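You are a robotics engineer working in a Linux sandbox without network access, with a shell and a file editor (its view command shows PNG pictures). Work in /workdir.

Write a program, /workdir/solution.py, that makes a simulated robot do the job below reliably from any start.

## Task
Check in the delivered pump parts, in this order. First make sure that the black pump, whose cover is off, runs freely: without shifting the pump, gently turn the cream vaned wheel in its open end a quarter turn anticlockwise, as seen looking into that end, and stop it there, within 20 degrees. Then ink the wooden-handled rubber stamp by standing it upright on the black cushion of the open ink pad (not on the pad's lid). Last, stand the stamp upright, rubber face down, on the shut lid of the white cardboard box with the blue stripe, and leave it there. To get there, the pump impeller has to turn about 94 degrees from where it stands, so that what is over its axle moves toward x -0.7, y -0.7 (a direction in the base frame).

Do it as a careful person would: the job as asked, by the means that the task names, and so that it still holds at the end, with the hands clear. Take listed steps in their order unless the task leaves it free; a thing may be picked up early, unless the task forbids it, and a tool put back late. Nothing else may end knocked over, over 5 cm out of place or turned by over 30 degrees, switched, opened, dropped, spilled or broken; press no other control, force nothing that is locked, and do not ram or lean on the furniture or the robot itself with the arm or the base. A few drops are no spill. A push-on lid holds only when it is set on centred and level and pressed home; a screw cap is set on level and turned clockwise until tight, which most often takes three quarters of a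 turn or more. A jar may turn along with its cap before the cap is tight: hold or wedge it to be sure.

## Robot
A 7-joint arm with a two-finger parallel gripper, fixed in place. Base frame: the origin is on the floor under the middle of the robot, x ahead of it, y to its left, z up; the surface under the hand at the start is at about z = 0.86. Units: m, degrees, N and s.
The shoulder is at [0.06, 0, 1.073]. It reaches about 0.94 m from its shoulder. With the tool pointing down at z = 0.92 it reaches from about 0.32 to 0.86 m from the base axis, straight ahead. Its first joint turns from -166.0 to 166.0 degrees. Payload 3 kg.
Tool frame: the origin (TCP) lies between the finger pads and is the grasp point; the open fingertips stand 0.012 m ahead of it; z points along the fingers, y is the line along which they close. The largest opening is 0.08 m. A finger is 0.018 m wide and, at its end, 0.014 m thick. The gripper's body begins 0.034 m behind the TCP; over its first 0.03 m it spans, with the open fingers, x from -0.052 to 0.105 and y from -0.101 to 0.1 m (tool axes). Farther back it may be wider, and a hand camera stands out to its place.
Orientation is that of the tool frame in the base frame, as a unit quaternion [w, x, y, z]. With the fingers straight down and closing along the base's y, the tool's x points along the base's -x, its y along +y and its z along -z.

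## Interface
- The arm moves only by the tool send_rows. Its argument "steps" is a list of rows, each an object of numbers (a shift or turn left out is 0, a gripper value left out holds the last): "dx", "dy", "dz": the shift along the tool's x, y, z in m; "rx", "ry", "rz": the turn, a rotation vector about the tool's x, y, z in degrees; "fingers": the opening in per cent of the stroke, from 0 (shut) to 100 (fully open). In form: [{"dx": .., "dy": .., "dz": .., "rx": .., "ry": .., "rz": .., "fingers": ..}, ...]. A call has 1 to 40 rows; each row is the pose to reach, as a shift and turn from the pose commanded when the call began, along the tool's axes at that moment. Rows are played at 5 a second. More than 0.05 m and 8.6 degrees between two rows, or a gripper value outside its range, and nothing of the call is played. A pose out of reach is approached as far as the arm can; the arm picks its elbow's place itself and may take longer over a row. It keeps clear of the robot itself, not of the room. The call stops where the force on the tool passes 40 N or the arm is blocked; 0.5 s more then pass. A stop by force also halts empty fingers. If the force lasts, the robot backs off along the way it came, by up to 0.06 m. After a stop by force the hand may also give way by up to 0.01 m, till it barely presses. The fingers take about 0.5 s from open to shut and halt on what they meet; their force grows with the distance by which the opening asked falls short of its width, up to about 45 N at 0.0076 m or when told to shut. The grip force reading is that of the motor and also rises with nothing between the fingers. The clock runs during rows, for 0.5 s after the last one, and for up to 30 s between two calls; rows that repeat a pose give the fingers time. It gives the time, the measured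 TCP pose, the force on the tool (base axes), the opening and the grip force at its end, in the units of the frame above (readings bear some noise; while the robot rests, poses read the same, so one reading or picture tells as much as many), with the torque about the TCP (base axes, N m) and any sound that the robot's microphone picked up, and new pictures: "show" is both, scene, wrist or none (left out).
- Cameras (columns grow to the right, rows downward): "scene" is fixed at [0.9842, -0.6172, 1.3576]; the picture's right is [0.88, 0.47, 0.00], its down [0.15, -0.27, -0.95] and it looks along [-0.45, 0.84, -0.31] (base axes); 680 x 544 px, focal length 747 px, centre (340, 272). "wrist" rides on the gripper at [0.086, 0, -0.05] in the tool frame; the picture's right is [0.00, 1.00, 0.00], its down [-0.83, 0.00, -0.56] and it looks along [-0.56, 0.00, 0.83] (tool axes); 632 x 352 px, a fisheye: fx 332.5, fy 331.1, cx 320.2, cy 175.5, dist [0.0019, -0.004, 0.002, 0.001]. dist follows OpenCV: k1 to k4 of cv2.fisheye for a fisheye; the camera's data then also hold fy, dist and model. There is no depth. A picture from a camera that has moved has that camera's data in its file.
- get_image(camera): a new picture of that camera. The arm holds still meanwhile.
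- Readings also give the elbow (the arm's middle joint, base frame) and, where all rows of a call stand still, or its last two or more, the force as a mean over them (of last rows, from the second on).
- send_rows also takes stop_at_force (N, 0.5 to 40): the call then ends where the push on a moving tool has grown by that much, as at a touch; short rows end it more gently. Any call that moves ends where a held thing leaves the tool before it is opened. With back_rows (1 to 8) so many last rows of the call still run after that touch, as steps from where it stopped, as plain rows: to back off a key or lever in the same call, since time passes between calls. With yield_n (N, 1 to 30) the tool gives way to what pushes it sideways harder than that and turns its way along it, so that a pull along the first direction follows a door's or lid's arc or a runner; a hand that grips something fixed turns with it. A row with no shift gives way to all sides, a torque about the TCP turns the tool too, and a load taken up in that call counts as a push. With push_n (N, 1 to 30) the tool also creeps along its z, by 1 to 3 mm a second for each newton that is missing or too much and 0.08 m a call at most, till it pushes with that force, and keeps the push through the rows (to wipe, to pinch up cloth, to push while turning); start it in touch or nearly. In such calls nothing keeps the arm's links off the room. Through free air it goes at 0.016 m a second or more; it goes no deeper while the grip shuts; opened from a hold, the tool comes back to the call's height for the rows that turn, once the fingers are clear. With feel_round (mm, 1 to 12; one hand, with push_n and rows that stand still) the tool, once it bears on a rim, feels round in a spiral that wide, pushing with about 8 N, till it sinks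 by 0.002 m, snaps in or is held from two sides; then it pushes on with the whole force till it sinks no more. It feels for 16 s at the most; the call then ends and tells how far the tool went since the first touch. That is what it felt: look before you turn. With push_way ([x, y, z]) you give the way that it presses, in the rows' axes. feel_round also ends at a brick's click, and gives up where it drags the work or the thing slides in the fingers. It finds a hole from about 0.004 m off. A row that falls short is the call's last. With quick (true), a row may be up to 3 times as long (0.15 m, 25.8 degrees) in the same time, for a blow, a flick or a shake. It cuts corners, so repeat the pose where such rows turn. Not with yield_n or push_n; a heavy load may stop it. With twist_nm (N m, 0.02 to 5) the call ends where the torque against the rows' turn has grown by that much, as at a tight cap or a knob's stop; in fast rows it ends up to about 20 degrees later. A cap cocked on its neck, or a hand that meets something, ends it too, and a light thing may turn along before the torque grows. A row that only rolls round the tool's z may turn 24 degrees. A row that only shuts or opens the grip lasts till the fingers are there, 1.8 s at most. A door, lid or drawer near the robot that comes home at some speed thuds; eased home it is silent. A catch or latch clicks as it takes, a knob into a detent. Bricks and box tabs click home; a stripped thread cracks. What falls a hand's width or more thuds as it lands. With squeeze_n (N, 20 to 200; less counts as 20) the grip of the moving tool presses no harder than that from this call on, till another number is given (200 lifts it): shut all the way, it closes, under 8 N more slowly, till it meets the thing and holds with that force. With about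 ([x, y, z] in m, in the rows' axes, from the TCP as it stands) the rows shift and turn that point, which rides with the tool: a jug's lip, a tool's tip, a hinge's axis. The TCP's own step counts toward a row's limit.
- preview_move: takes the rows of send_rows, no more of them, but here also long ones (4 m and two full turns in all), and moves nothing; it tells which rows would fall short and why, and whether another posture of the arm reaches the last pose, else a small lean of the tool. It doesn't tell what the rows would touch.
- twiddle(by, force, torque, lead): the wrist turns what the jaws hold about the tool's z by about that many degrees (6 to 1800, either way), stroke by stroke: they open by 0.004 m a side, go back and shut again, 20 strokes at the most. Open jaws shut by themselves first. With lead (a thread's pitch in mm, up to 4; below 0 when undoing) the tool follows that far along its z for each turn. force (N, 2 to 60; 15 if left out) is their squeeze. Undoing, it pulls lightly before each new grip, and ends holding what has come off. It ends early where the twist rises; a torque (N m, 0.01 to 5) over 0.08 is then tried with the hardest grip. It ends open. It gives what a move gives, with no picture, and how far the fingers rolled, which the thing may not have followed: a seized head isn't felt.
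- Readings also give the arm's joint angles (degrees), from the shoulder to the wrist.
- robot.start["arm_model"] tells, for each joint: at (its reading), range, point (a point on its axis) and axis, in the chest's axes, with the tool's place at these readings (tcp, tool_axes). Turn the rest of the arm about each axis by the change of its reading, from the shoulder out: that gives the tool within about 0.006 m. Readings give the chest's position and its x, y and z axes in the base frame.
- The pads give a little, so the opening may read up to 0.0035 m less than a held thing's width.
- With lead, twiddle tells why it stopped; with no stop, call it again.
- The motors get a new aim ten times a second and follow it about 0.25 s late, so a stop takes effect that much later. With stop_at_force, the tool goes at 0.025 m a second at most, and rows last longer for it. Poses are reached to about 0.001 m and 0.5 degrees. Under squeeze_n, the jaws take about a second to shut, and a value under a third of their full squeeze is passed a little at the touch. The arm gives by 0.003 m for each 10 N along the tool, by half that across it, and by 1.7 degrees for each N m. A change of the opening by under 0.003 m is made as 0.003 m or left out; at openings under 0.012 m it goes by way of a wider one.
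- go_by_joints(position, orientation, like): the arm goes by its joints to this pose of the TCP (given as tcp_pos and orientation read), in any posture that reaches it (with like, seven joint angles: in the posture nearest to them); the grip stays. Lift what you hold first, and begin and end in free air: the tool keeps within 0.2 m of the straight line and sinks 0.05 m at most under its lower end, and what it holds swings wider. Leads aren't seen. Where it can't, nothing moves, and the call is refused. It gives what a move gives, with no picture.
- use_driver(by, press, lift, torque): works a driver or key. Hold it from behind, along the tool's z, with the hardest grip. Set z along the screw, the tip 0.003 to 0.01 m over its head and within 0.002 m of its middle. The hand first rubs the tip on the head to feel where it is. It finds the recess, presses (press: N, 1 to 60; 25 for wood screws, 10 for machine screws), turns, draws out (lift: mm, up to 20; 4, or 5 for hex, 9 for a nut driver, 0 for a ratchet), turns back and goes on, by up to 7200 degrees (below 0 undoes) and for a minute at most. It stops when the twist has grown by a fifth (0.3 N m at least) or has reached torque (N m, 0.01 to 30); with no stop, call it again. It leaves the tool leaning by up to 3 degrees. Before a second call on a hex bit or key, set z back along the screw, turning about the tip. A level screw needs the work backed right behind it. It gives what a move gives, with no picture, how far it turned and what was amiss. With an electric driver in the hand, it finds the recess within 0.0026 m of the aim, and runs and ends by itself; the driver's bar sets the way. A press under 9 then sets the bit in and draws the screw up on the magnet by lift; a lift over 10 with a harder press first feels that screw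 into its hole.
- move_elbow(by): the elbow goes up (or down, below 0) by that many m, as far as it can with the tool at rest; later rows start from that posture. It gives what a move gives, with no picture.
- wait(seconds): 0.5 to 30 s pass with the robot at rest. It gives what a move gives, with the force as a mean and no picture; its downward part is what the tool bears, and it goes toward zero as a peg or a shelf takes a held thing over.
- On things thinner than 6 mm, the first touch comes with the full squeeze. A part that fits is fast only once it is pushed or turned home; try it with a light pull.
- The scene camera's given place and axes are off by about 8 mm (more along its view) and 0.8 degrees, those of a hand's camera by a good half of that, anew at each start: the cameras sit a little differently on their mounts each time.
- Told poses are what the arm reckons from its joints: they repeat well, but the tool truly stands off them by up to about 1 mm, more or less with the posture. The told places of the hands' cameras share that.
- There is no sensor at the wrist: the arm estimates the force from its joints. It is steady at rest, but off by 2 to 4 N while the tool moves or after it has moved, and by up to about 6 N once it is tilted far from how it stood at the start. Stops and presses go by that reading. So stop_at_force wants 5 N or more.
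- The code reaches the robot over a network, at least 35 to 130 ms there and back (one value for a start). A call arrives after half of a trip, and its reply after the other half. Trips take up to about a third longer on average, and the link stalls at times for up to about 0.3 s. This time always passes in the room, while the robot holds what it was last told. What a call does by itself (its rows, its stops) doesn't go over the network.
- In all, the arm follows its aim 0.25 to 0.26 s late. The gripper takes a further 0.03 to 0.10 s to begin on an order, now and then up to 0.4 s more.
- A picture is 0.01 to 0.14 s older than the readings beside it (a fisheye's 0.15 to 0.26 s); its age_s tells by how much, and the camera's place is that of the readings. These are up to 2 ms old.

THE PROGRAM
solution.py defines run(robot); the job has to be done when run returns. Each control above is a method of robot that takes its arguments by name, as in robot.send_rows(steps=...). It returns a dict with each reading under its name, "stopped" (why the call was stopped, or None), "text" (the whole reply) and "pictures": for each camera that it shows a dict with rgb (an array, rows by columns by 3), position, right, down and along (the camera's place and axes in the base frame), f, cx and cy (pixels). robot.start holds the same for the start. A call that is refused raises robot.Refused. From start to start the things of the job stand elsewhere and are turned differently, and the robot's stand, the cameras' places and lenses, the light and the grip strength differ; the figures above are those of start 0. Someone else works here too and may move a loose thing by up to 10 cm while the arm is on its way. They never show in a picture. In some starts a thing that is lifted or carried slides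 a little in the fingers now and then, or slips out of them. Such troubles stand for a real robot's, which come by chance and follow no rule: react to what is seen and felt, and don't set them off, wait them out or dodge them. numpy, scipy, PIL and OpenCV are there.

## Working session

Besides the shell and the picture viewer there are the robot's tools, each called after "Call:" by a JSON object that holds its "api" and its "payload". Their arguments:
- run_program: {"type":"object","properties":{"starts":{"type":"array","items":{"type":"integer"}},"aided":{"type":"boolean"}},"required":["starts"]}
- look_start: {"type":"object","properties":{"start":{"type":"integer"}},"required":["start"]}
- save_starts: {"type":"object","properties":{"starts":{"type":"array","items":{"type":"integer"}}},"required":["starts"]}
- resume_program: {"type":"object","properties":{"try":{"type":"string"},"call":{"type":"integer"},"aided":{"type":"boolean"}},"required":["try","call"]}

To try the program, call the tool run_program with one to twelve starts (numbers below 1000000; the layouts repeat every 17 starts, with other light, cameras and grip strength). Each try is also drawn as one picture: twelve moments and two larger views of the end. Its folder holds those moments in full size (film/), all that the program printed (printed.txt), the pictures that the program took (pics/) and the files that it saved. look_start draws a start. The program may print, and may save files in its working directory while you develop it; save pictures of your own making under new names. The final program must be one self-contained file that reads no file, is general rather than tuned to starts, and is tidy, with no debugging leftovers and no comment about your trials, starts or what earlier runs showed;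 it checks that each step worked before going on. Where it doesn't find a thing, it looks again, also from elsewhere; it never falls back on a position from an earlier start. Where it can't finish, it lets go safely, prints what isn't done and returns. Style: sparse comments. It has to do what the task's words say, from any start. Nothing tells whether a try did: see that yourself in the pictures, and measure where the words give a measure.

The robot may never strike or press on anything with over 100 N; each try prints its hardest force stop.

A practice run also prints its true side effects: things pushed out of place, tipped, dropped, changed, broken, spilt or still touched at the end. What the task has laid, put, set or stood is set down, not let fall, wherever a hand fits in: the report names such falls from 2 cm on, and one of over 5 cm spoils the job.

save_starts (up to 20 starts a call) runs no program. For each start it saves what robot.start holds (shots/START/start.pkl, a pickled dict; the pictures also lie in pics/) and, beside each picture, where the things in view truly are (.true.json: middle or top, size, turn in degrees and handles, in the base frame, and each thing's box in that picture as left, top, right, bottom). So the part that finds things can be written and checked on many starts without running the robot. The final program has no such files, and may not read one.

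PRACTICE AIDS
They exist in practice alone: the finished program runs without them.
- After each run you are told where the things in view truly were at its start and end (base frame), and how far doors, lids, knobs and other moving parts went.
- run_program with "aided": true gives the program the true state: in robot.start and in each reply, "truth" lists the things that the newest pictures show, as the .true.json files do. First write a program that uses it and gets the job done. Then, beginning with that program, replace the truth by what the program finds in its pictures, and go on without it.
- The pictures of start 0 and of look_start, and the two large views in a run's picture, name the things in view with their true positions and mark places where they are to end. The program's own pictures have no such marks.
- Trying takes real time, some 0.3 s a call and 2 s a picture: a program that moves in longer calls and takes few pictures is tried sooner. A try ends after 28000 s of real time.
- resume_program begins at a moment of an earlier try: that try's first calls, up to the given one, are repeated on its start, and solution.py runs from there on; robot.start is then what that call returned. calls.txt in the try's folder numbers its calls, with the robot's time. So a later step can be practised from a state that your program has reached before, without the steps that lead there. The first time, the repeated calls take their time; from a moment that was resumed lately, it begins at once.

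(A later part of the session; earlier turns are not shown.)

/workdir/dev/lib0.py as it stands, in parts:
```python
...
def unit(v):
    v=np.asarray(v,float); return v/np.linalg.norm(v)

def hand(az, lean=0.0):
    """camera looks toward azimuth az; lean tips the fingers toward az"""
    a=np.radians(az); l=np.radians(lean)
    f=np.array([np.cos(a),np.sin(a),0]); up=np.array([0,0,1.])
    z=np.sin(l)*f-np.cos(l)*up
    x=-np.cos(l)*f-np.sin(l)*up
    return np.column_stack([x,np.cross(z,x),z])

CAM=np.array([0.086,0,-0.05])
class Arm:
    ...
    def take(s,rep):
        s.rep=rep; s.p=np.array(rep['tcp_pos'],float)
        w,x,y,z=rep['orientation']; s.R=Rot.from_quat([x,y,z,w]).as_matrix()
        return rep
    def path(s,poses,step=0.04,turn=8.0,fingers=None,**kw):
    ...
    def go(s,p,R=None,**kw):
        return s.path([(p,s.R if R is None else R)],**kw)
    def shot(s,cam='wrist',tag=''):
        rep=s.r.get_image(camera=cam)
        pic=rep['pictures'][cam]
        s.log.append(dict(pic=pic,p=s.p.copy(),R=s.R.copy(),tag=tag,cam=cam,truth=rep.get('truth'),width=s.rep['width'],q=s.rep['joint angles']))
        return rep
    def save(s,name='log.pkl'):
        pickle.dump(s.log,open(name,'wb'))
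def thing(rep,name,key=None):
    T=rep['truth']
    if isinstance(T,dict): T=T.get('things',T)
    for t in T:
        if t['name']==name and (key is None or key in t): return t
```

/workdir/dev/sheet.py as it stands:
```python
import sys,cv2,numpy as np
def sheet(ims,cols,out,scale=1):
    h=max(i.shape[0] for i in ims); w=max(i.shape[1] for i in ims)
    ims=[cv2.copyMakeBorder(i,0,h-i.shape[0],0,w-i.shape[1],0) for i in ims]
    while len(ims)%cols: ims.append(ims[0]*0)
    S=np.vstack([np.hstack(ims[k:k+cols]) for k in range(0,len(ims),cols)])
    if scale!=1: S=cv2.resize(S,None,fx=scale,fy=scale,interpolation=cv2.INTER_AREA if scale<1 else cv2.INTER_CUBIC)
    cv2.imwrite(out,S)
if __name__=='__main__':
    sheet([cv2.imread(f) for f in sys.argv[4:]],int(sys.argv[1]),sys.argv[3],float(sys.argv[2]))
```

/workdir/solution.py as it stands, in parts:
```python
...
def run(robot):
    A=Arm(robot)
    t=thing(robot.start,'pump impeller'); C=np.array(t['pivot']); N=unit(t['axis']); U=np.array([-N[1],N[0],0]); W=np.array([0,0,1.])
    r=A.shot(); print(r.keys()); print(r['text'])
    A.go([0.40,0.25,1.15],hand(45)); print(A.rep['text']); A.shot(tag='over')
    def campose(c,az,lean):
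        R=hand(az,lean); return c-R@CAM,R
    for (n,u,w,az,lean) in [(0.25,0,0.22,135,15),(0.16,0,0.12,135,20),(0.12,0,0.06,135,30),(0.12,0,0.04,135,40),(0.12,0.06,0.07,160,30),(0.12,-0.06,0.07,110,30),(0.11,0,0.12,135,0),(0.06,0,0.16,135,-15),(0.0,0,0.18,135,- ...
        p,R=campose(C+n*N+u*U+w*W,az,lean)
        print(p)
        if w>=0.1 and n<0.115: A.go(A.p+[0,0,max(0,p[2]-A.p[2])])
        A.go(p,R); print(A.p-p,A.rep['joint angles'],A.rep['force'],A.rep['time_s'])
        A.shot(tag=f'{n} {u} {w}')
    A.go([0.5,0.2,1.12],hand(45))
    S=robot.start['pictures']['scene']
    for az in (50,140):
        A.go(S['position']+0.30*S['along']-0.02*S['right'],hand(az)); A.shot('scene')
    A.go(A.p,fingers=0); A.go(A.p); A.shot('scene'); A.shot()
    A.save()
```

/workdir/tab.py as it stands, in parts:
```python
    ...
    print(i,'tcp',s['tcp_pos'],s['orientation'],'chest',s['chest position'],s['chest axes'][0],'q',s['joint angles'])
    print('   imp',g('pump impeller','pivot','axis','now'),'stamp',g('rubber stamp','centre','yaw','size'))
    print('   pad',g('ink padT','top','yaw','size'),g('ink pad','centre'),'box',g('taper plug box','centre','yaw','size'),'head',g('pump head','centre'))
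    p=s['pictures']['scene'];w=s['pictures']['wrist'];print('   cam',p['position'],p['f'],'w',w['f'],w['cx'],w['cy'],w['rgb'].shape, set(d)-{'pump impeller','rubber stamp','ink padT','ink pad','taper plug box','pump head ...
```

View /workdir/v/a.png

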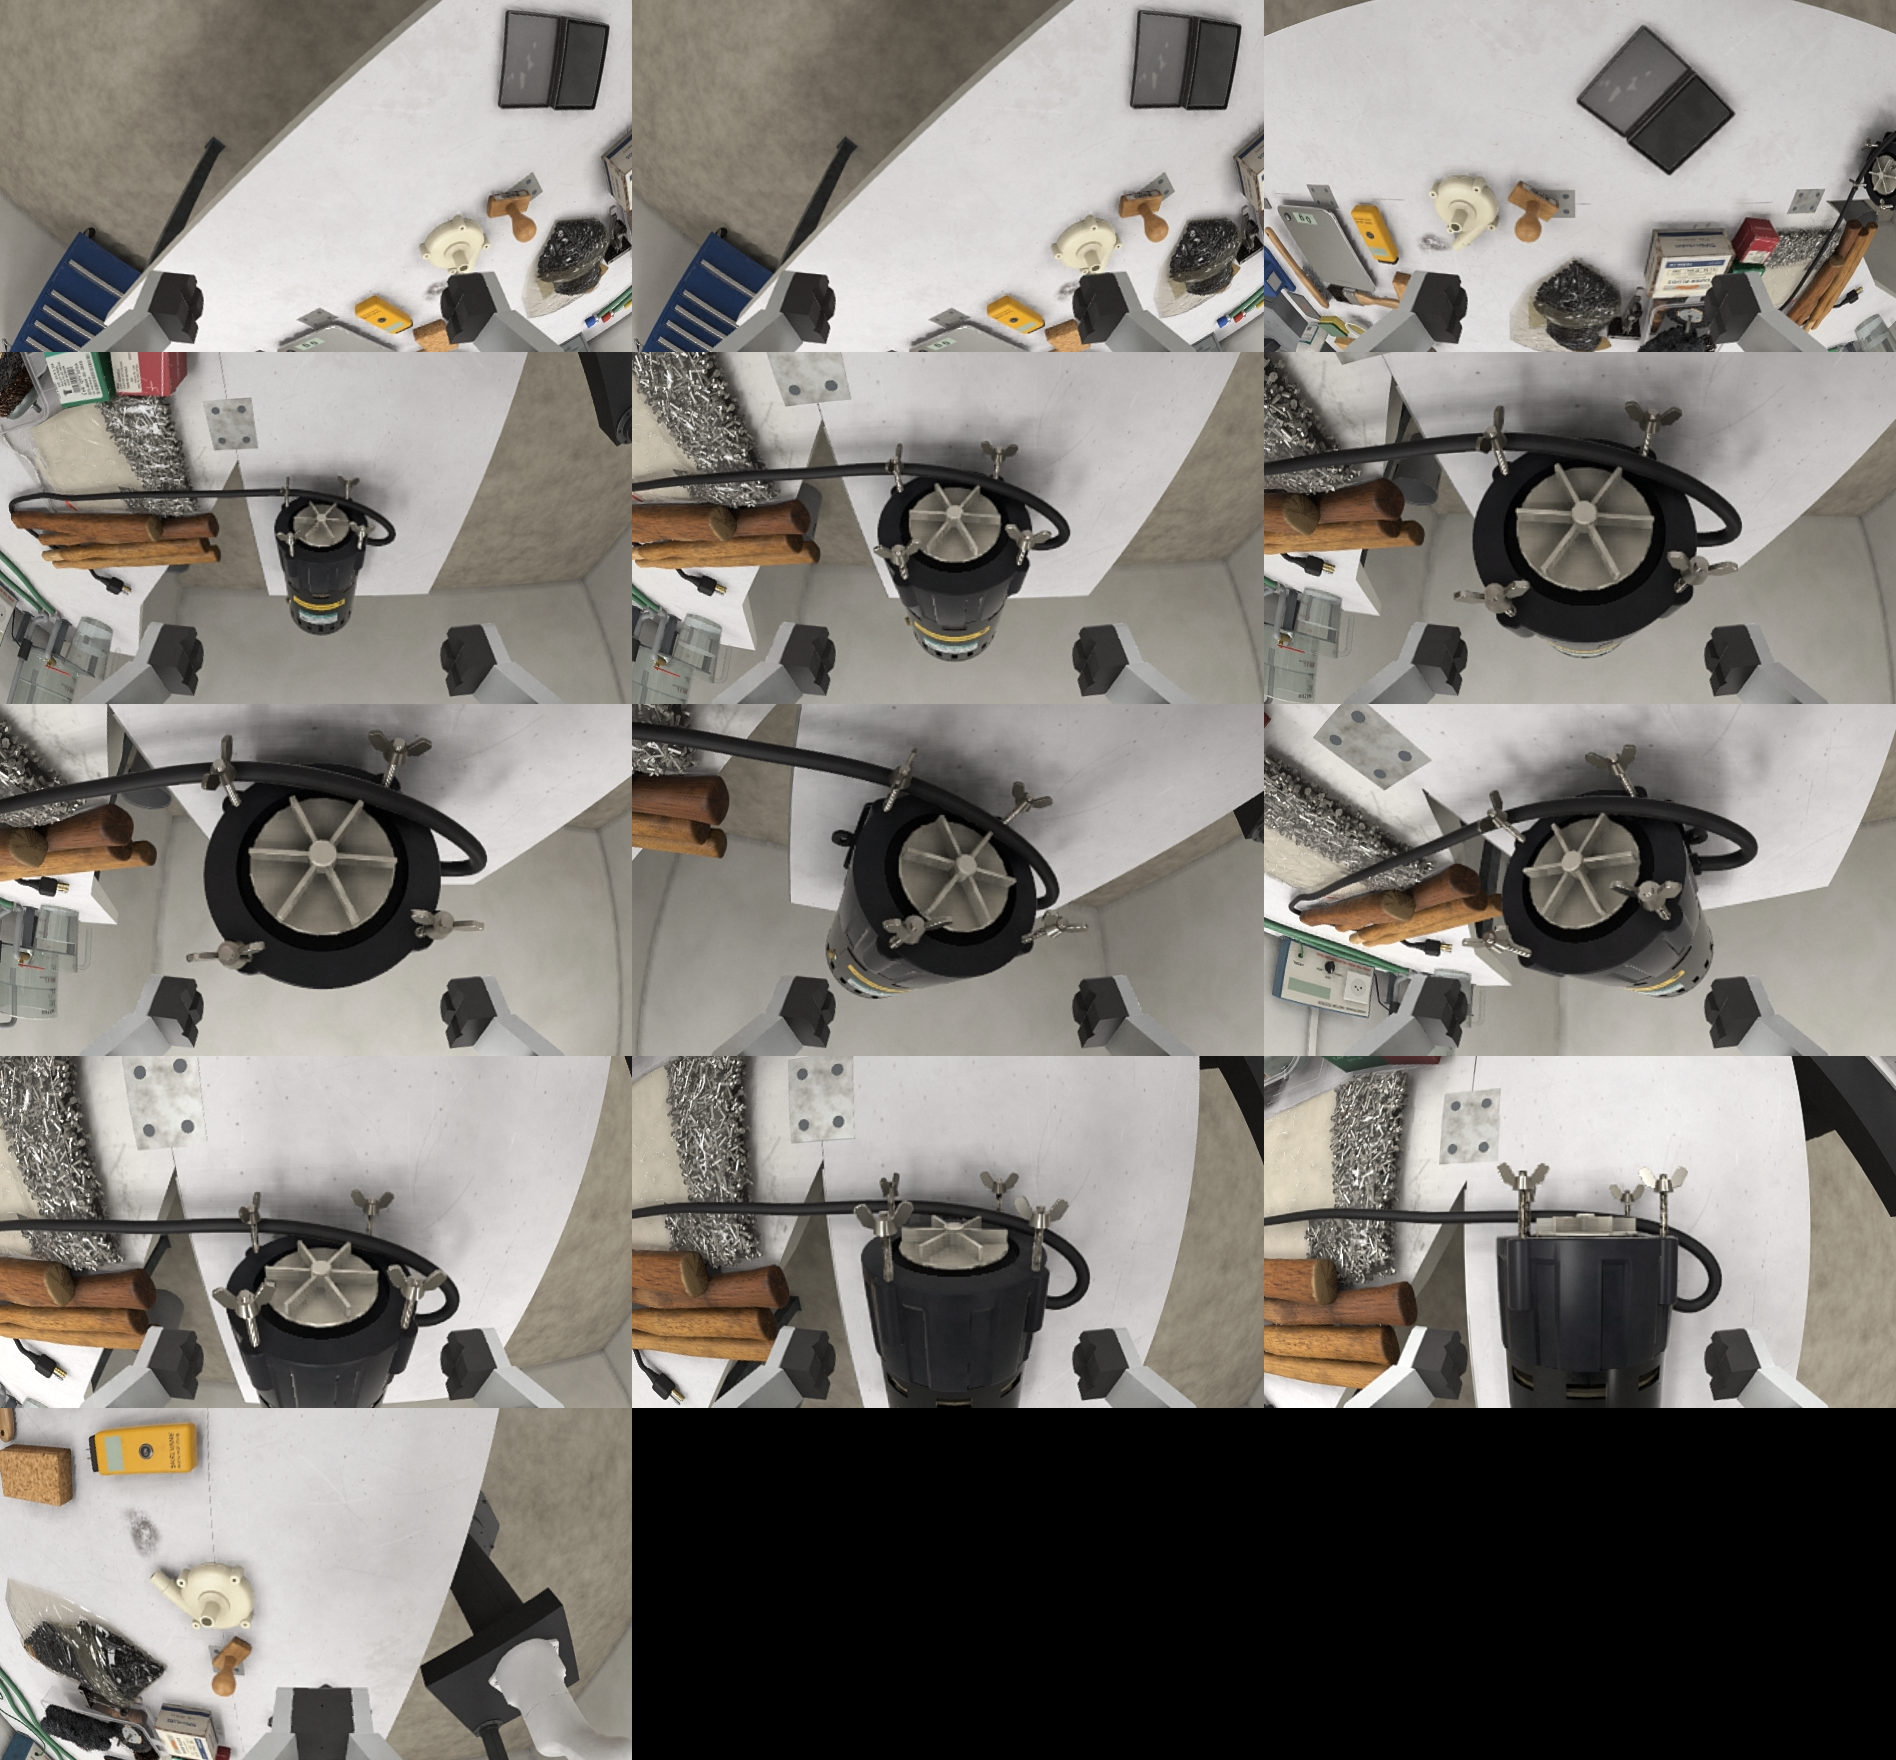

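View /workdir/v/b.png

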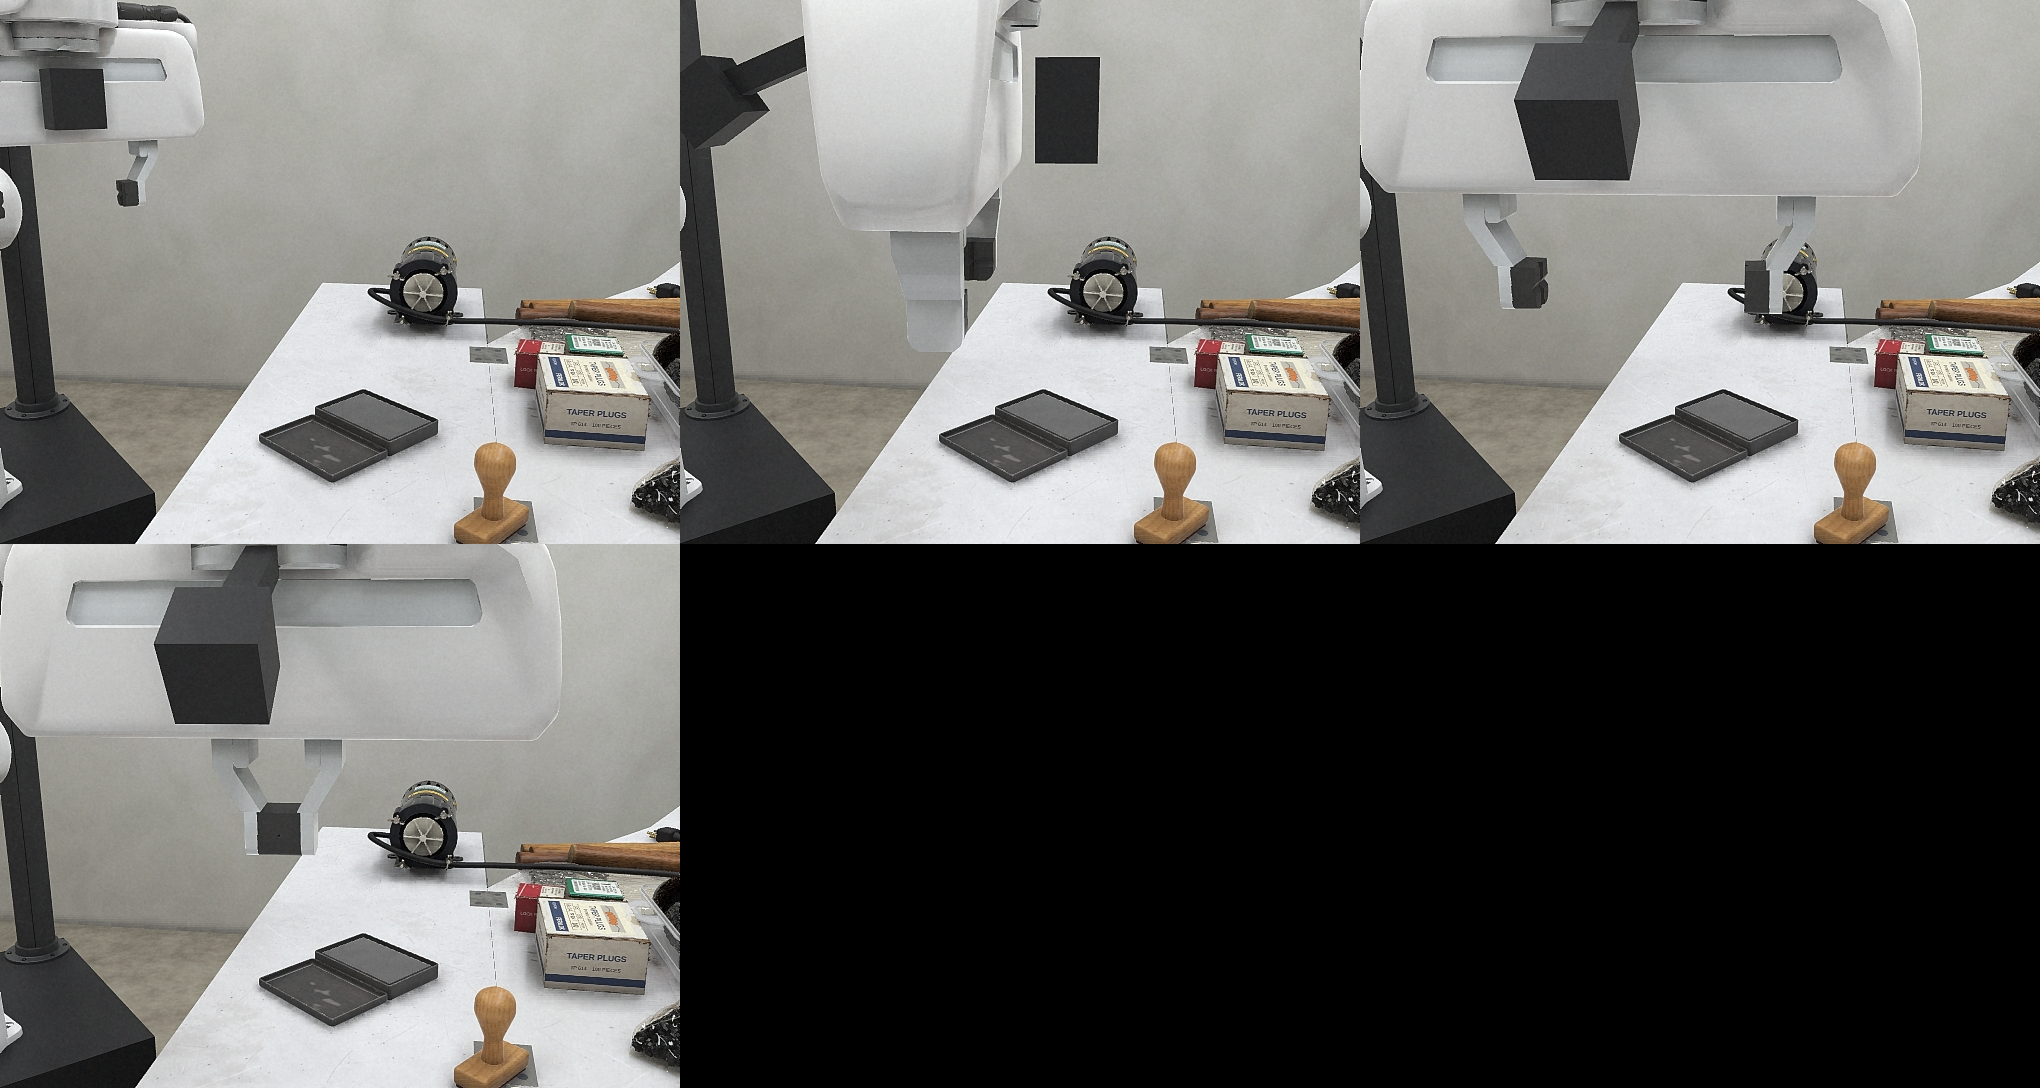

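```bash
cd /workdir; cat > dev/cam.py <<'E'
import numpy as np, cv2, pickle, json
from scipy.spatial.transform import Rotation as Rot
from scipy.optimize import least_squares
class View:
    def __init__(s,pic,fix=None):
        s.rgb=pic['rgb']; s.pic=pic
        s.R0=np.column_stack([pic['right'],pic['down'],pic['along']]).astype(float)
        u,_,vt=np.linalg.svd(s.R0); s.R0=u@vt
        s.p0=np.array(pic['position'],float)
        s.f=np.array([pic['f'],pic.get('fy',pic['f'])]); s.c=np.array([pic['cx'],pic['cy']])
        s.k=np.array(pic['dist']) if pic.get('model')=='fisheye' else None
        s.set(np.zeros(6) if fix is None else fix)
    def set(s,fix):
        s.p=s.p0+s.R0@fix[:3]; s.R=s.R0@Rot.from_rotvec(fix[3:]).as_matrix()
    def px(s,P):
        q=(np.asarray(P)-s.p)@s.R
        if s.k is None: return q[...,:2]/q[...,2:]*s.f+s.c
        r=np.hypot(q[...,0],q[...,1])+1e-12; t=np.arctan2(r,q[...,2]); t2=t*t; k=s.k
        d=t*(1+t2*(k[0]+t2*(k[1]+t2*(k[2]+t2*k[3]))))
        return q[...,:2]*(d/r)[...,None]*s.f+s.c
    def local(s,uv):
        m=(np.asarray(uv,float)-s.c)/s.f
        if s.k is None:
            q=np.concatenate([m,np.ones_like(m[...,:1])],-1); return q/np.linalg.norm(q,axis=-1,keepdims=True)
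        d=np.linalg.norm(m,axis=-1)+1e-12; t=d.copy(); k=s.k
        for _ in range(5):
            t2=t*t; t=d/(1+t2*(k[0]+t2*(k[1]+t2*(k[2]+t2*k[3]))))
        return np.concatenate([m*(np.sin(t)/d)[...,None],np.cos(t)[...,None]],-1)
    def ray(s,uv): return s.local(uv)@s.R.T
    def sample(s,P,img=None):
        uv=s.px(P).astype(np.float32)
        return cv2.remap(s.rgb if img is None else img,uv[...,0],uv[...,1],cv2.INTER_CUBIC)
def tri(vs,uvs):
    A=np.zeros((3,3));b=np.zeros(3)
    for v,uv in zip(vs,uvs):
        d=v.ray(uv);M=np.eye(3)-np.outer(d,d);A+=M;b+=M@v.p
    return np.linalg.solve(A,b)
def ba(V,verbose=True):
    sift=cv2.SIFT_create(contrastThreshold=0.015)
    F=[]
    for v in V:
        g=cv2.cvtColor(v.rgb,cv2.COLOR_RGB2GRAY); m=np.full(g.shape,255,np.uint8); m[260:,:220]=0; m[260:,420:]=0
        k,d=sift.detectAndCompute(g,m); F.append((np.array([x.pt for x in k])-0.25,d))
    pairs=[]
    bf=cv2.BFMatcher()
    for i in range(len(V)):
        for j in range(i+1,len(V)):
            ms=[a for a,b in bf.knnMatch(F[i][1],F[j][1],k=2) if a.distance<0.75*b.distance]
            if len(ms)<8: continue
            pairs.append((i,j,V[i].local(F[i][0][[m.queryIdx for m in ms]]),V[j].local(F[j][0][[m.trainIdx for m in ms]])))
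    def res(x):
        for v in V: v.set(x)
        out=[]
        for i,j,a,b in pairs:
            a=a@V[i].R.T; b=b@V[j].R.T; t=V[j].p-V[i].p
            e=np.einsum('ij,ij->i',np.cross(a,b),np.broadcast_to(t,a.shape))
            out.append(332*e/np.sqrt((np.cross(t,a)**2).sum(1)+(np.cross(t,b)**2).sum(1)))
        return np.concatenate(out+[x[:3]/0.005*0.5,x[3:]/0.01*0.5])
    x=np.zeros(6)
    for sc in (4,1.5,0.6):
        r=least_squares(res,x,loss='cauchy',f_scale=sc,x_scale=0.005); x=r.x
    e=res(x)
    if verbose: print('n',len(e),'inl',(abs(e)<1.5).sum(),'med',np.median(abs(e)),'fix mm',np.round(x[:3]*1e3,2),'deg',np.round(np.degrees(x[3:]),2),'sd',np.round(np.sqrt(np.diag(np.linalg.inv(r.jac.T@r.jac)))*0.6*[1e3,1e3,1e3,57,57,57],2))
    return x
E
cat > dev/t1.py <<'E'
from cam import *
from sheet import sheet
L=[l for l in pickle.load(open('../runs/002_start1/log.pkl','rb')) if l['cam']=='wrist']
V=[View(l['pic']) for l in L]
ba(V[:6]); ba(V[5:]); x=ba(V)
np.save('fix1.npy',x)
C=np.array([0.173,0.619,0.918]); N=np.array([1,-1,0])/2**.5; U=np.array([1,1,0])/2**.5; W=np.array([0,0,1.])
g=np.arange(-0.06,0.06,0.0002)
def grid(im):
    im=im[...,::-1].copy()
    for k in range(0,600,50):
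        for j in range(0,600,50): cv2.circle(im,(k,j),1,(0,255,0),-1)
    cv2.circle(im,(300,300),3,(0,0,255),-1)
    return im
ims=[grid(V[i].sample(C+0.004*N+g[None,:,None]*U-g[:,None,None]*W)) for i in (4,5,6,7,8)]
ims.append(grid(V[10].sample(C+g[None,:,None]*U+g[:,None,None]*N)))
sheet(ims,3,'../v/a.png')
E
cd dev; time python3 t1.py
```

```text
n 750 inl 425 med 0.9951701816392868 fix mm [ 2.07 -2.27  4.42] deg [-0.35  0.04 -0.56] sd [1.12 0.53 0.53 0.06 0.06 0.12]
n 974 inl 354 med 11.004693898084644 fix mm [-1.24  0.59  1.83] deg [-0.18 -0.18 -0.33] sd [0.67 0.61 1.12 0.12 0.12 0.1 ]
n 2902 inl 1207 med 4.9471454802783095 fix mm [-1.65  0.99  0.84] deg [-0.04 -0.02 -0.09] sd [0.27 0.2  0.23 0.04 0.03 0.04]
real	0m15.272s
user	0m15.573s
sys	0m0.714s
```

View /workdir/v/a.png

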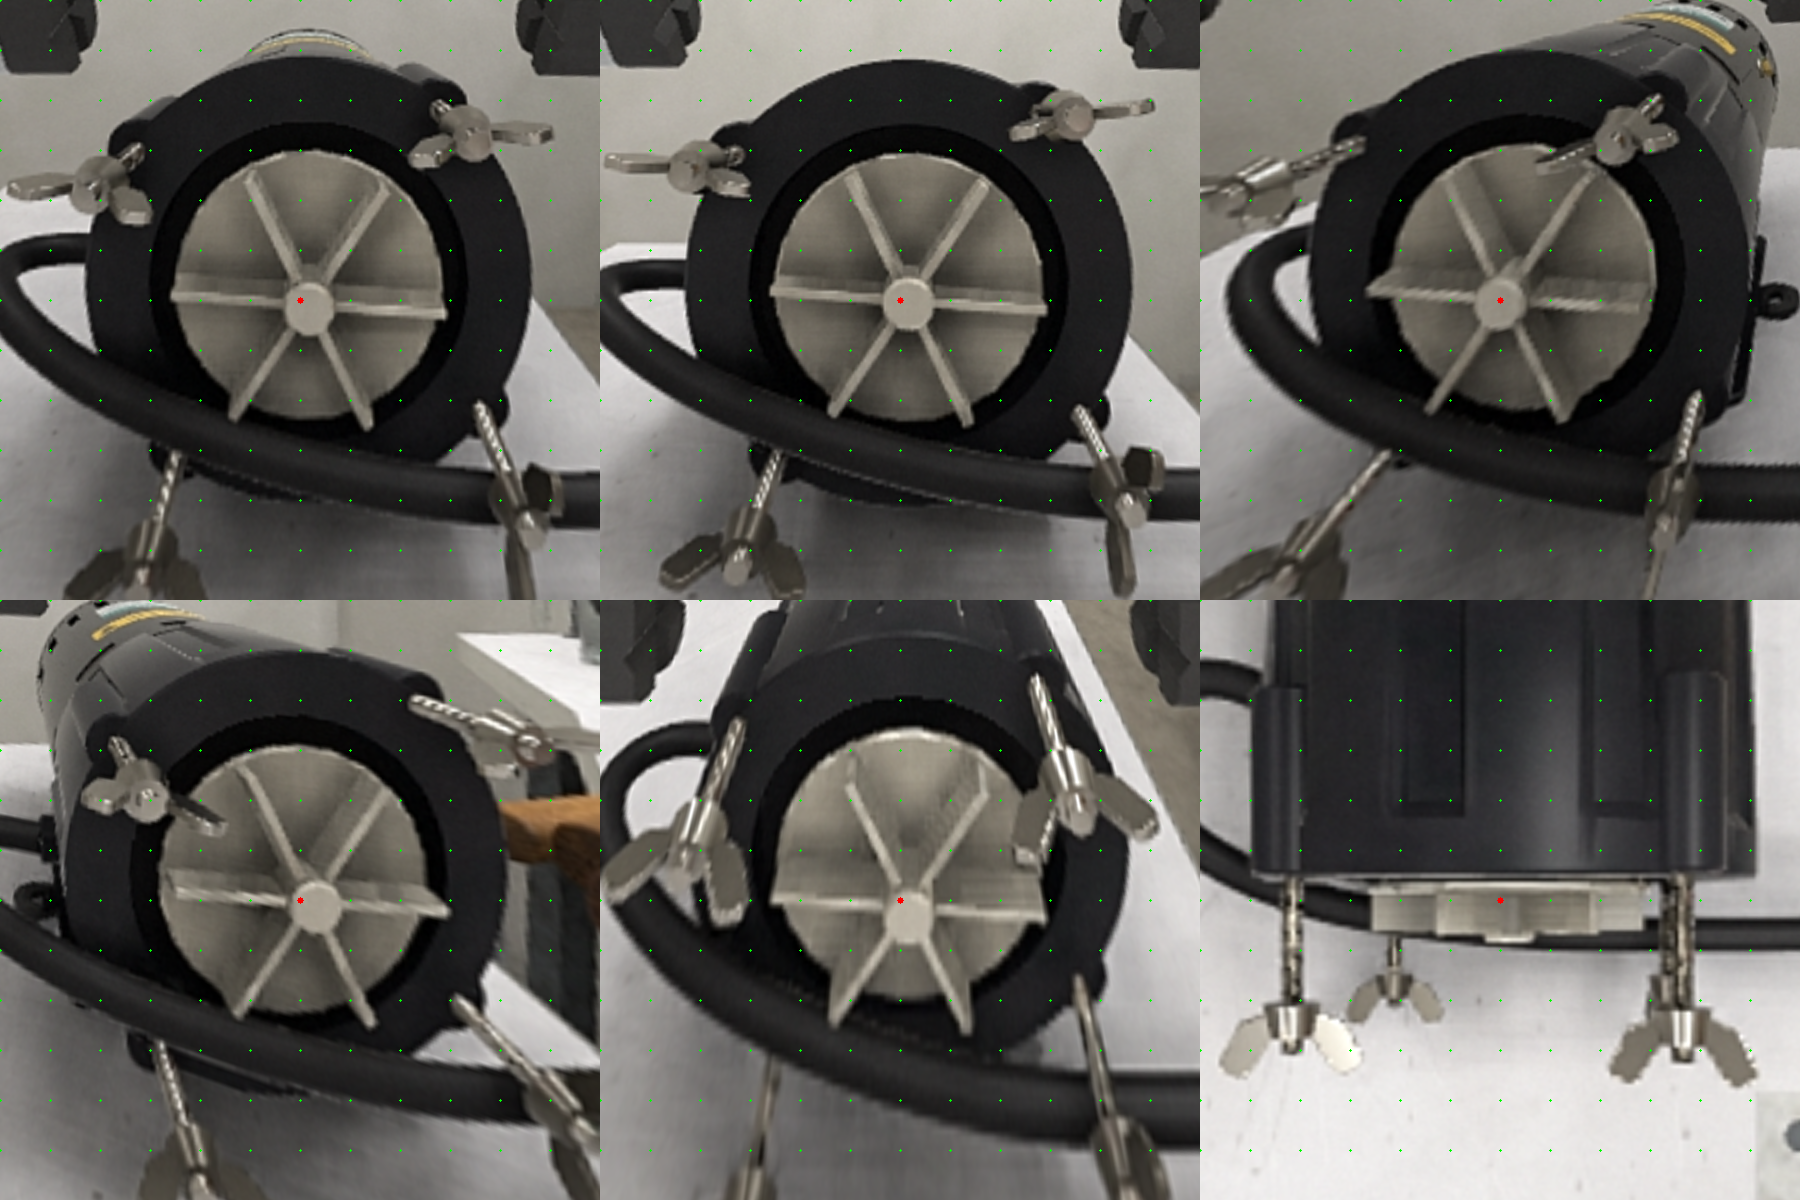

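```bash
cd /workdir/dev; cat > t2.py <<'E'
from cam import *
from sheet import sheet
L=[l for l in pickle.load(open('../runs/002_start1/log.pkl','rb')) if l['cam']=='wrist']
def zoom(pic,p,R,w=0.08):
    v=View(pic); S=5
    out=[]
    for s,x0 in((-1,110),(1,420)):
        c=v.rgb[255:352,x0:x0+110][...,::-1]
        c=(255*(c/255)**0.6).astype(np.uint8)
        c=cv2.resize(c,None,fx=S,fy=S,interpolation=cv2.INTER_CUBIC)
        for P in [(0.009,s*0.04,0.012),(0.009,s*0.054,0.012),(0.009,s*0.04,-0.006),(0.009,s*0.054,-0.006),(-0.009,s*0.04,0.012),(-0.009,s*0.04,-0.006)]:
            uv=(v.px(p+R@np.array(P))-[x0,255]+0.5)*S-0.5
            cv2.circle(c,tuple(np.round(uv).astype(int)),3,(0,0,255),-1)
        out.append(c)
    return np.hstack(out)
ims=[zoom(L[4]['pic'],L[4]['p'],L[4]['R'])]
for i in (0,4,6,9,13):
    s=pickle.load(open(f'../shots/{i}/start.pkl','rb')); w,x,y,z=s['orientation']
    ims.append(zoom(s['pictures']['wrist'],np.array(s['tcp_pos']),Rot.from_quat([x,y,z,w]).as_matrix()))
sheet(ims,2,'../v/a.png',0.9)
for l in L:
    v=View(l['pic']); print(np.round(l['R'].T@(v.p-l['p']),4),np.round(l['R'].T@v.R[:,2],4),l['pic'].get('age_s'))
E
python3 t2.py; head -20 ../runs/002_start1/calls.txt | cut -c1-200
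```

```text
[ 0.086   0.0003 -0.0511] [-5.619e-01 -5.000e-04  8.272e-01] 0.215
[ 0.0858  0.0005 -0.0504] [-5.627e-01 -7.000e-04  8.266e-01] 0.198
[ 0.0866 -0.0004 -0.0506] [-0.563   0.      0.8265] 0.218
[ 0.0866  0.0001 -0.0506] [-0.5628  0.0027  0.8266] 0.196
[ 0.0862 -0.0007 -0.0506] [-5.616e-01 -1.000e-04  8.274e-01] 0.2
[ 0.0863 -0.0002 -0.051 ] [-0.5619  0.      0.8272] 0.197
[ 0.0862 -0.0004 -0.0507] [-5.619e-01  3.000e-04  8.272e-01] 0.209
[ 0.0857 -0.0007 -0.0509] [-0.5604  0.0021  0.8282] 0.189
[ 0.0861 -0.0004 -0.0504] [-5.621e-01  4.000e-04  8.271e-01] 0.194
[ 0.0864 -0.0005 -0.0509] [-0.5614  0.0012  0.8276] 0.214
[ 0.0866 -0.001  -0.0509] [-0.561   0.0014  0.8278] 0.191
[ 0.0865 -0.0005 -0.0509] [-0.5619  0.0019  0.8272] 0.194
1 0.1 s get_image
2 1.9 s send_rows
3 2.0 s get_image
4 5.0 s send_rows
5 5.2 s get_image
6 6.6 s send_rows
7 6.7 s get_image
8 7.9 s send_rows
9 8.0 s get_image
10 9.0 s send_rows
11 9.2 s get_image
12 10.6 s send_rows
13 10.7 s get_image
14 12.7 s send_rows
15 12.8 s get_image
16 13.7 s send_rows
17 15.3 s send_rows
18 15.4 s get_image
19 16.2 s send_rows
20 17.3 s send_rows
```

View /workdir/v/a.png

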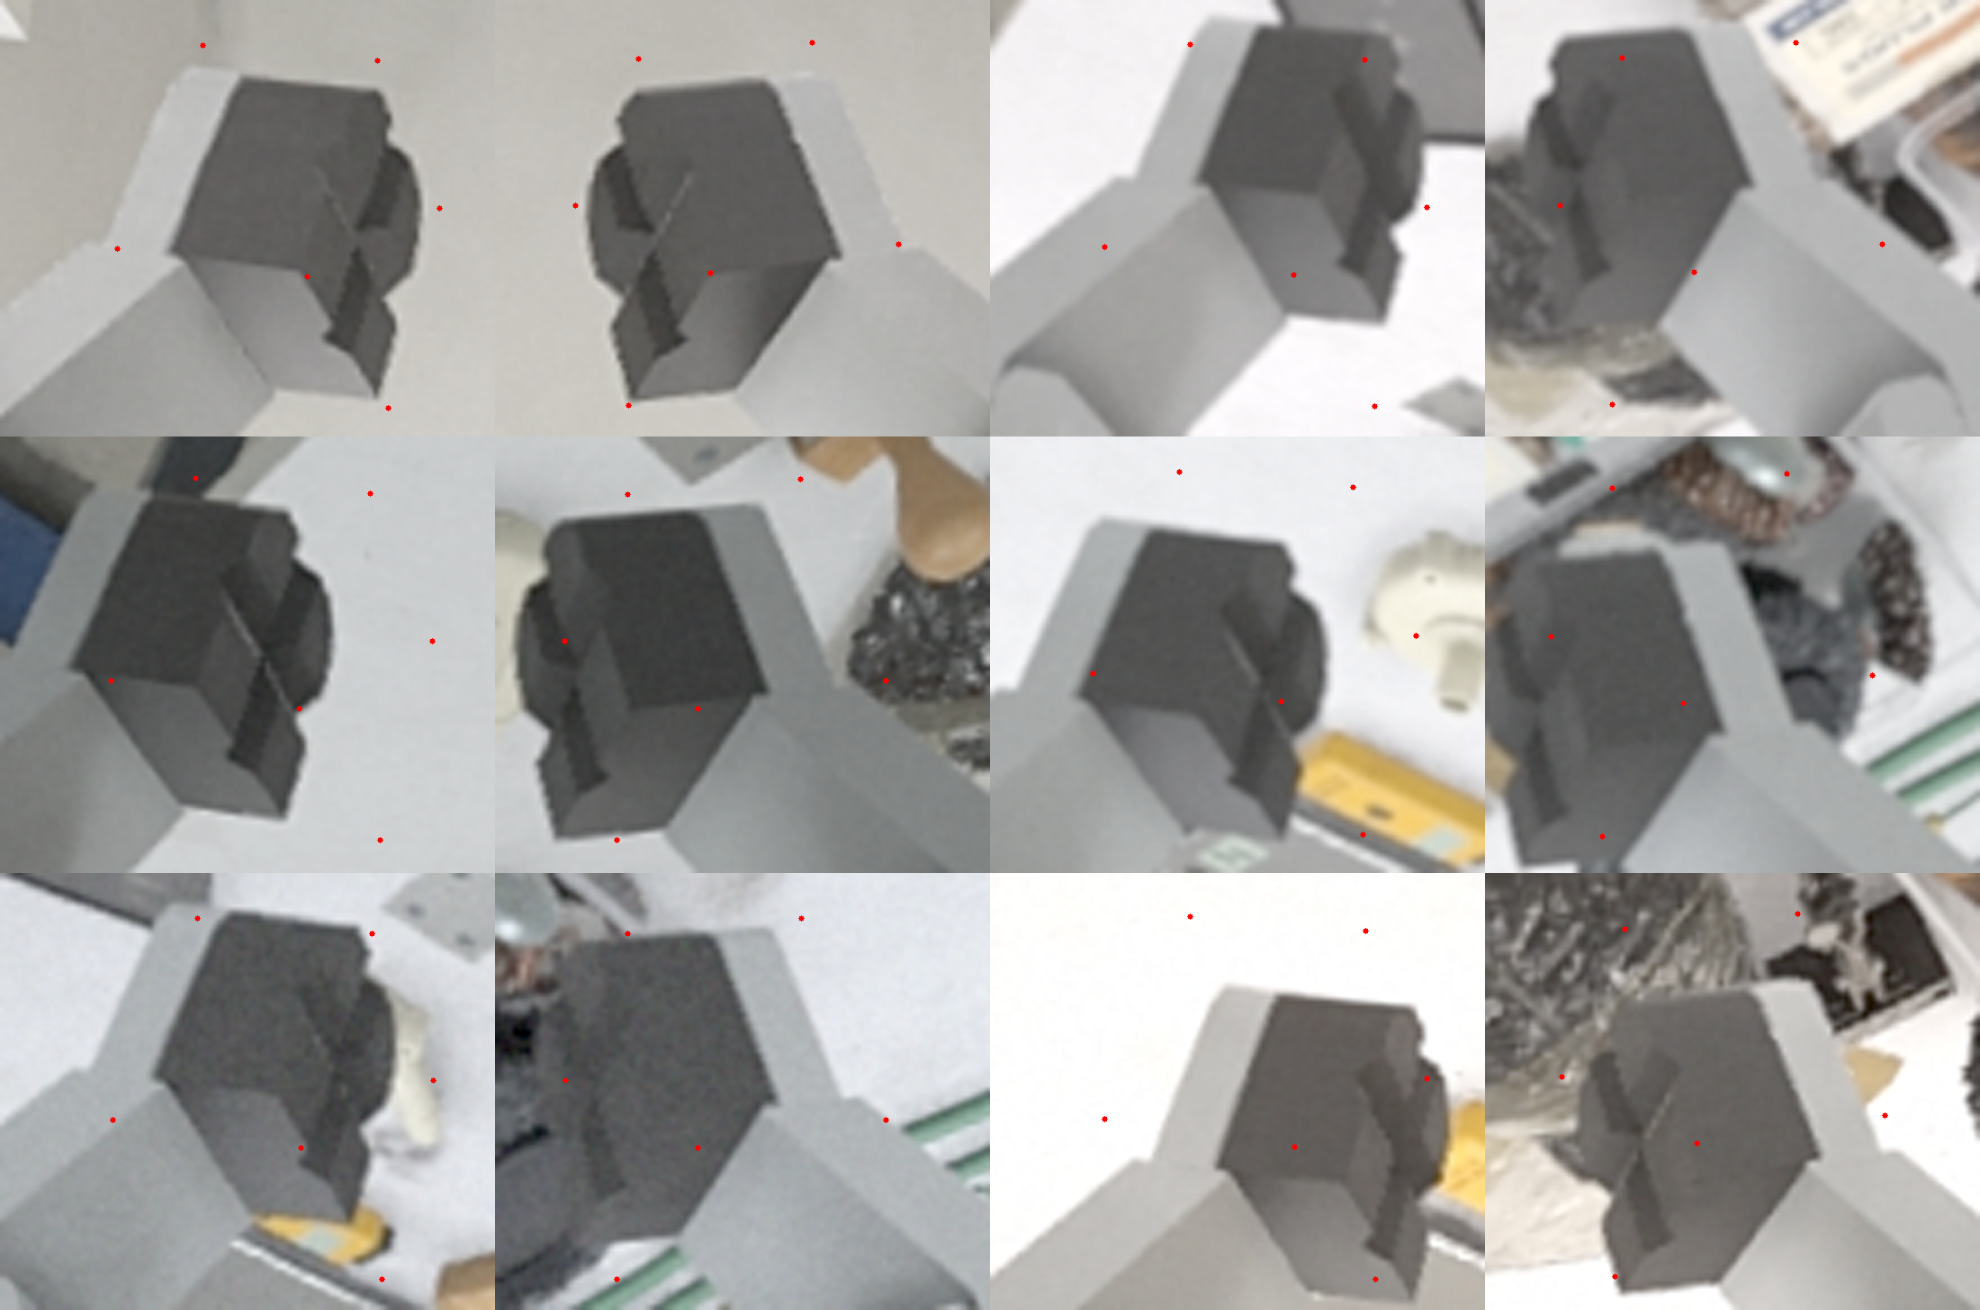

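```bash
cd /workdir; python3 - <<'E'
s=open('dev/lib0.py').read()
s=s.replace("        rep=s.r.get_image(camera=cam)\n","        s.take(s.r.wait(seconds=0.6))\n        rep=s.r.get_image(camera=cam)\n")
open('dev/lib0.py','w').write(s)
E
cat > dev/e2.py <<'E'
def run(robot):
    A=Arm(robot)
    t=thing(robot.start,'pump impeller'); C=np.array(t['pivot']); N=unit(t['axis']); U=np.array([-N[1],N[0],0]); W=np.array([0,0,1.])
    st=thing(robot.start,'rubber stamp'); pad=thing(robot.start,'ink pad','top'); lid=thing(robot.start,'taper plug box lid')
    def campose(c,az,lean):
        R=hand(az,lean); return c-R@CAM,R
    for az in (25,65):
        a=np.radians(az)
        A.go([0.45*np.cos(a),0.45*np.sin(a),1.2],hand(az+5,-15)); A.shot(tag='survey')
    for (n,u,w,az,lean) in [(0.22,0,0.20,135,15),(0.14,0.06,0.10,158,22),(0.14,-0.06,0.10,112,22),(0.14,0,0.09,135,25)]:
        p,R=campose(C+n*N+u*U+w*W,az,lean)
        A.go(p,R); A.shot(tag=f'wheel')
    for f in (50,10):
        A.go(A.p,fingers=f); A.shot(tag='fingers')
    A.go(A.p,fingers=100)
    R=hand(135,6); tip=R@np.array([-0.009,0.054,0.012])
    def at(u,w,n=0.0005): return (C+u*U+w*W+n*N-tip,R)
    def corner(th,r=0.022):
        a=np.radians(th); return at(r*np.cos(a)+0.001*np.sin(a),r*np.sin(a)-0.001*np.cos(a))
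    def rep(tag):
        f=A.rep['force']; r=A.shot(tag=tag); print(tag,thing(r,'pump impeller')['now'],f,A.rep['force'],np.round(1e3*(np.array([U,W,N])@(A.p+A.R@np.array([-0.009,0.054,0.012])-C)),1),A.rep['time_s'])
    A.path([at(-0.005,0.06)]); rep('above')
    A.path([at(-0.005,0.02)],step=0.004,stop_at_force=6); rep('in')
    A.path([corner(a) for a in range(116,136,4)],step=0.002,stop_at_force=6); rep('132')
    A.path([corner(a) for a in range(134,151,4)],step=0.002,stop_at_force=6); rep('150')
    A.path([at(-0.016,0.014),at(-0.014,0.035)],step=0.004,stop_at_force=6); rep('out')
    A.path([at(0.005,0.035),at(0.005,0.021)],step=0.004,stop_at_force=6); rep('in')
    A.path([corner(a) for a in range(88,121,4)],step=0.002,stop_at_force=6); rep('120')
    A.path([corner(a) for a in range(124,149,4)],step=0.002,stop_at_force=6); rep('148')
    A.path([at(-0.016,0.014),at(-0.014,0.035),at(-0.01,0.07)],step=0.004,stop_at_force=6); rep('out')
    A.go(A.p+[0,0,0.08])
    S=np.array(st['handles'][0])
    def azim(yaw,pref):
        return pref+((yaw-pref+90)%180-90)
    az=azim(st['yaw']+90,40)
    for daz,h in ((0,0.15),(50,0.08),(-50,0.08),(0,0.08),(0,0.04)):
        A.go(S+[0,0,h],hand(az+daz)); r=A.shot(tag='stamp')
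    st=thing(r,'rubber stamp'); S=np.array(st['handles'][0]); print(st)
    A.go(S+[0,0,0.04]); A.go(S,step=0.01,stop_at_force=10); A.shot(tag='pre')
    A.go(A.p,fingers=0); A.go(A.p); print(A.rep['text']); A.shot(tag='grasp')
    A.go(A.p+[0,0,0.04],step=0.01); r=A.shot(tag='lift'); print(A.rep['text'],thing(r,'rubber stamp'))
    P=np.array(pad['top']); az=azim(pad['yaw']+90,az)
    A.go(P+[0,0,0.061+0.04],hand(az),step=0.02); r=A.shot(tag='overpad'); print(thing(r,'rubber stamp'),thing(r,'ink pad','top'))
    P=np.array(thing(r,'ink pad','top')['top'])
    A.go(P+[0,0,0.061+0.01]); A.go(P+[0,0,0.055],step=0.002,stop_at_force=6); print(A.rep['text']); r=A.shot(tag='onpad'); print(thing(r,'rubber stamp'))
    A.go(A.p,fingers=100);r=A.shot(tag='onpad'); print(thing(r,'rubber stamp'));A.shot('scene')
    A.go(A.p,fingers=0); A.go(A.p); print(A.rep['width'])
    A.go([*A.p[:2],1.01],step=0.01); r=A.shot(tag='lift'); print(thing(r,'rubber stamp'))
    B=np.array(lid['centre'])
    A.go([*B[:2],1.01],hand(45),step=0.02); r=A.shot(tag='overbox'); print(thing(r,'rubber stamp'),A.rep['width'])
    A.go(B+[0,0,0.07],step=0.01);A.go(B+[0,0,0.055],step=0.002,stop_at_force=6); print(A.rep['text'])
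    A.go(A.p,fingers=100); A.go(A.p+[0,0,0.1]); r=A.shot(tag='done'); print(thing(r,'rubber stamp'))
    A.save()
E
cat dev/lib0.py dev/e2.py > solution.py
```

```text
(no output)
```

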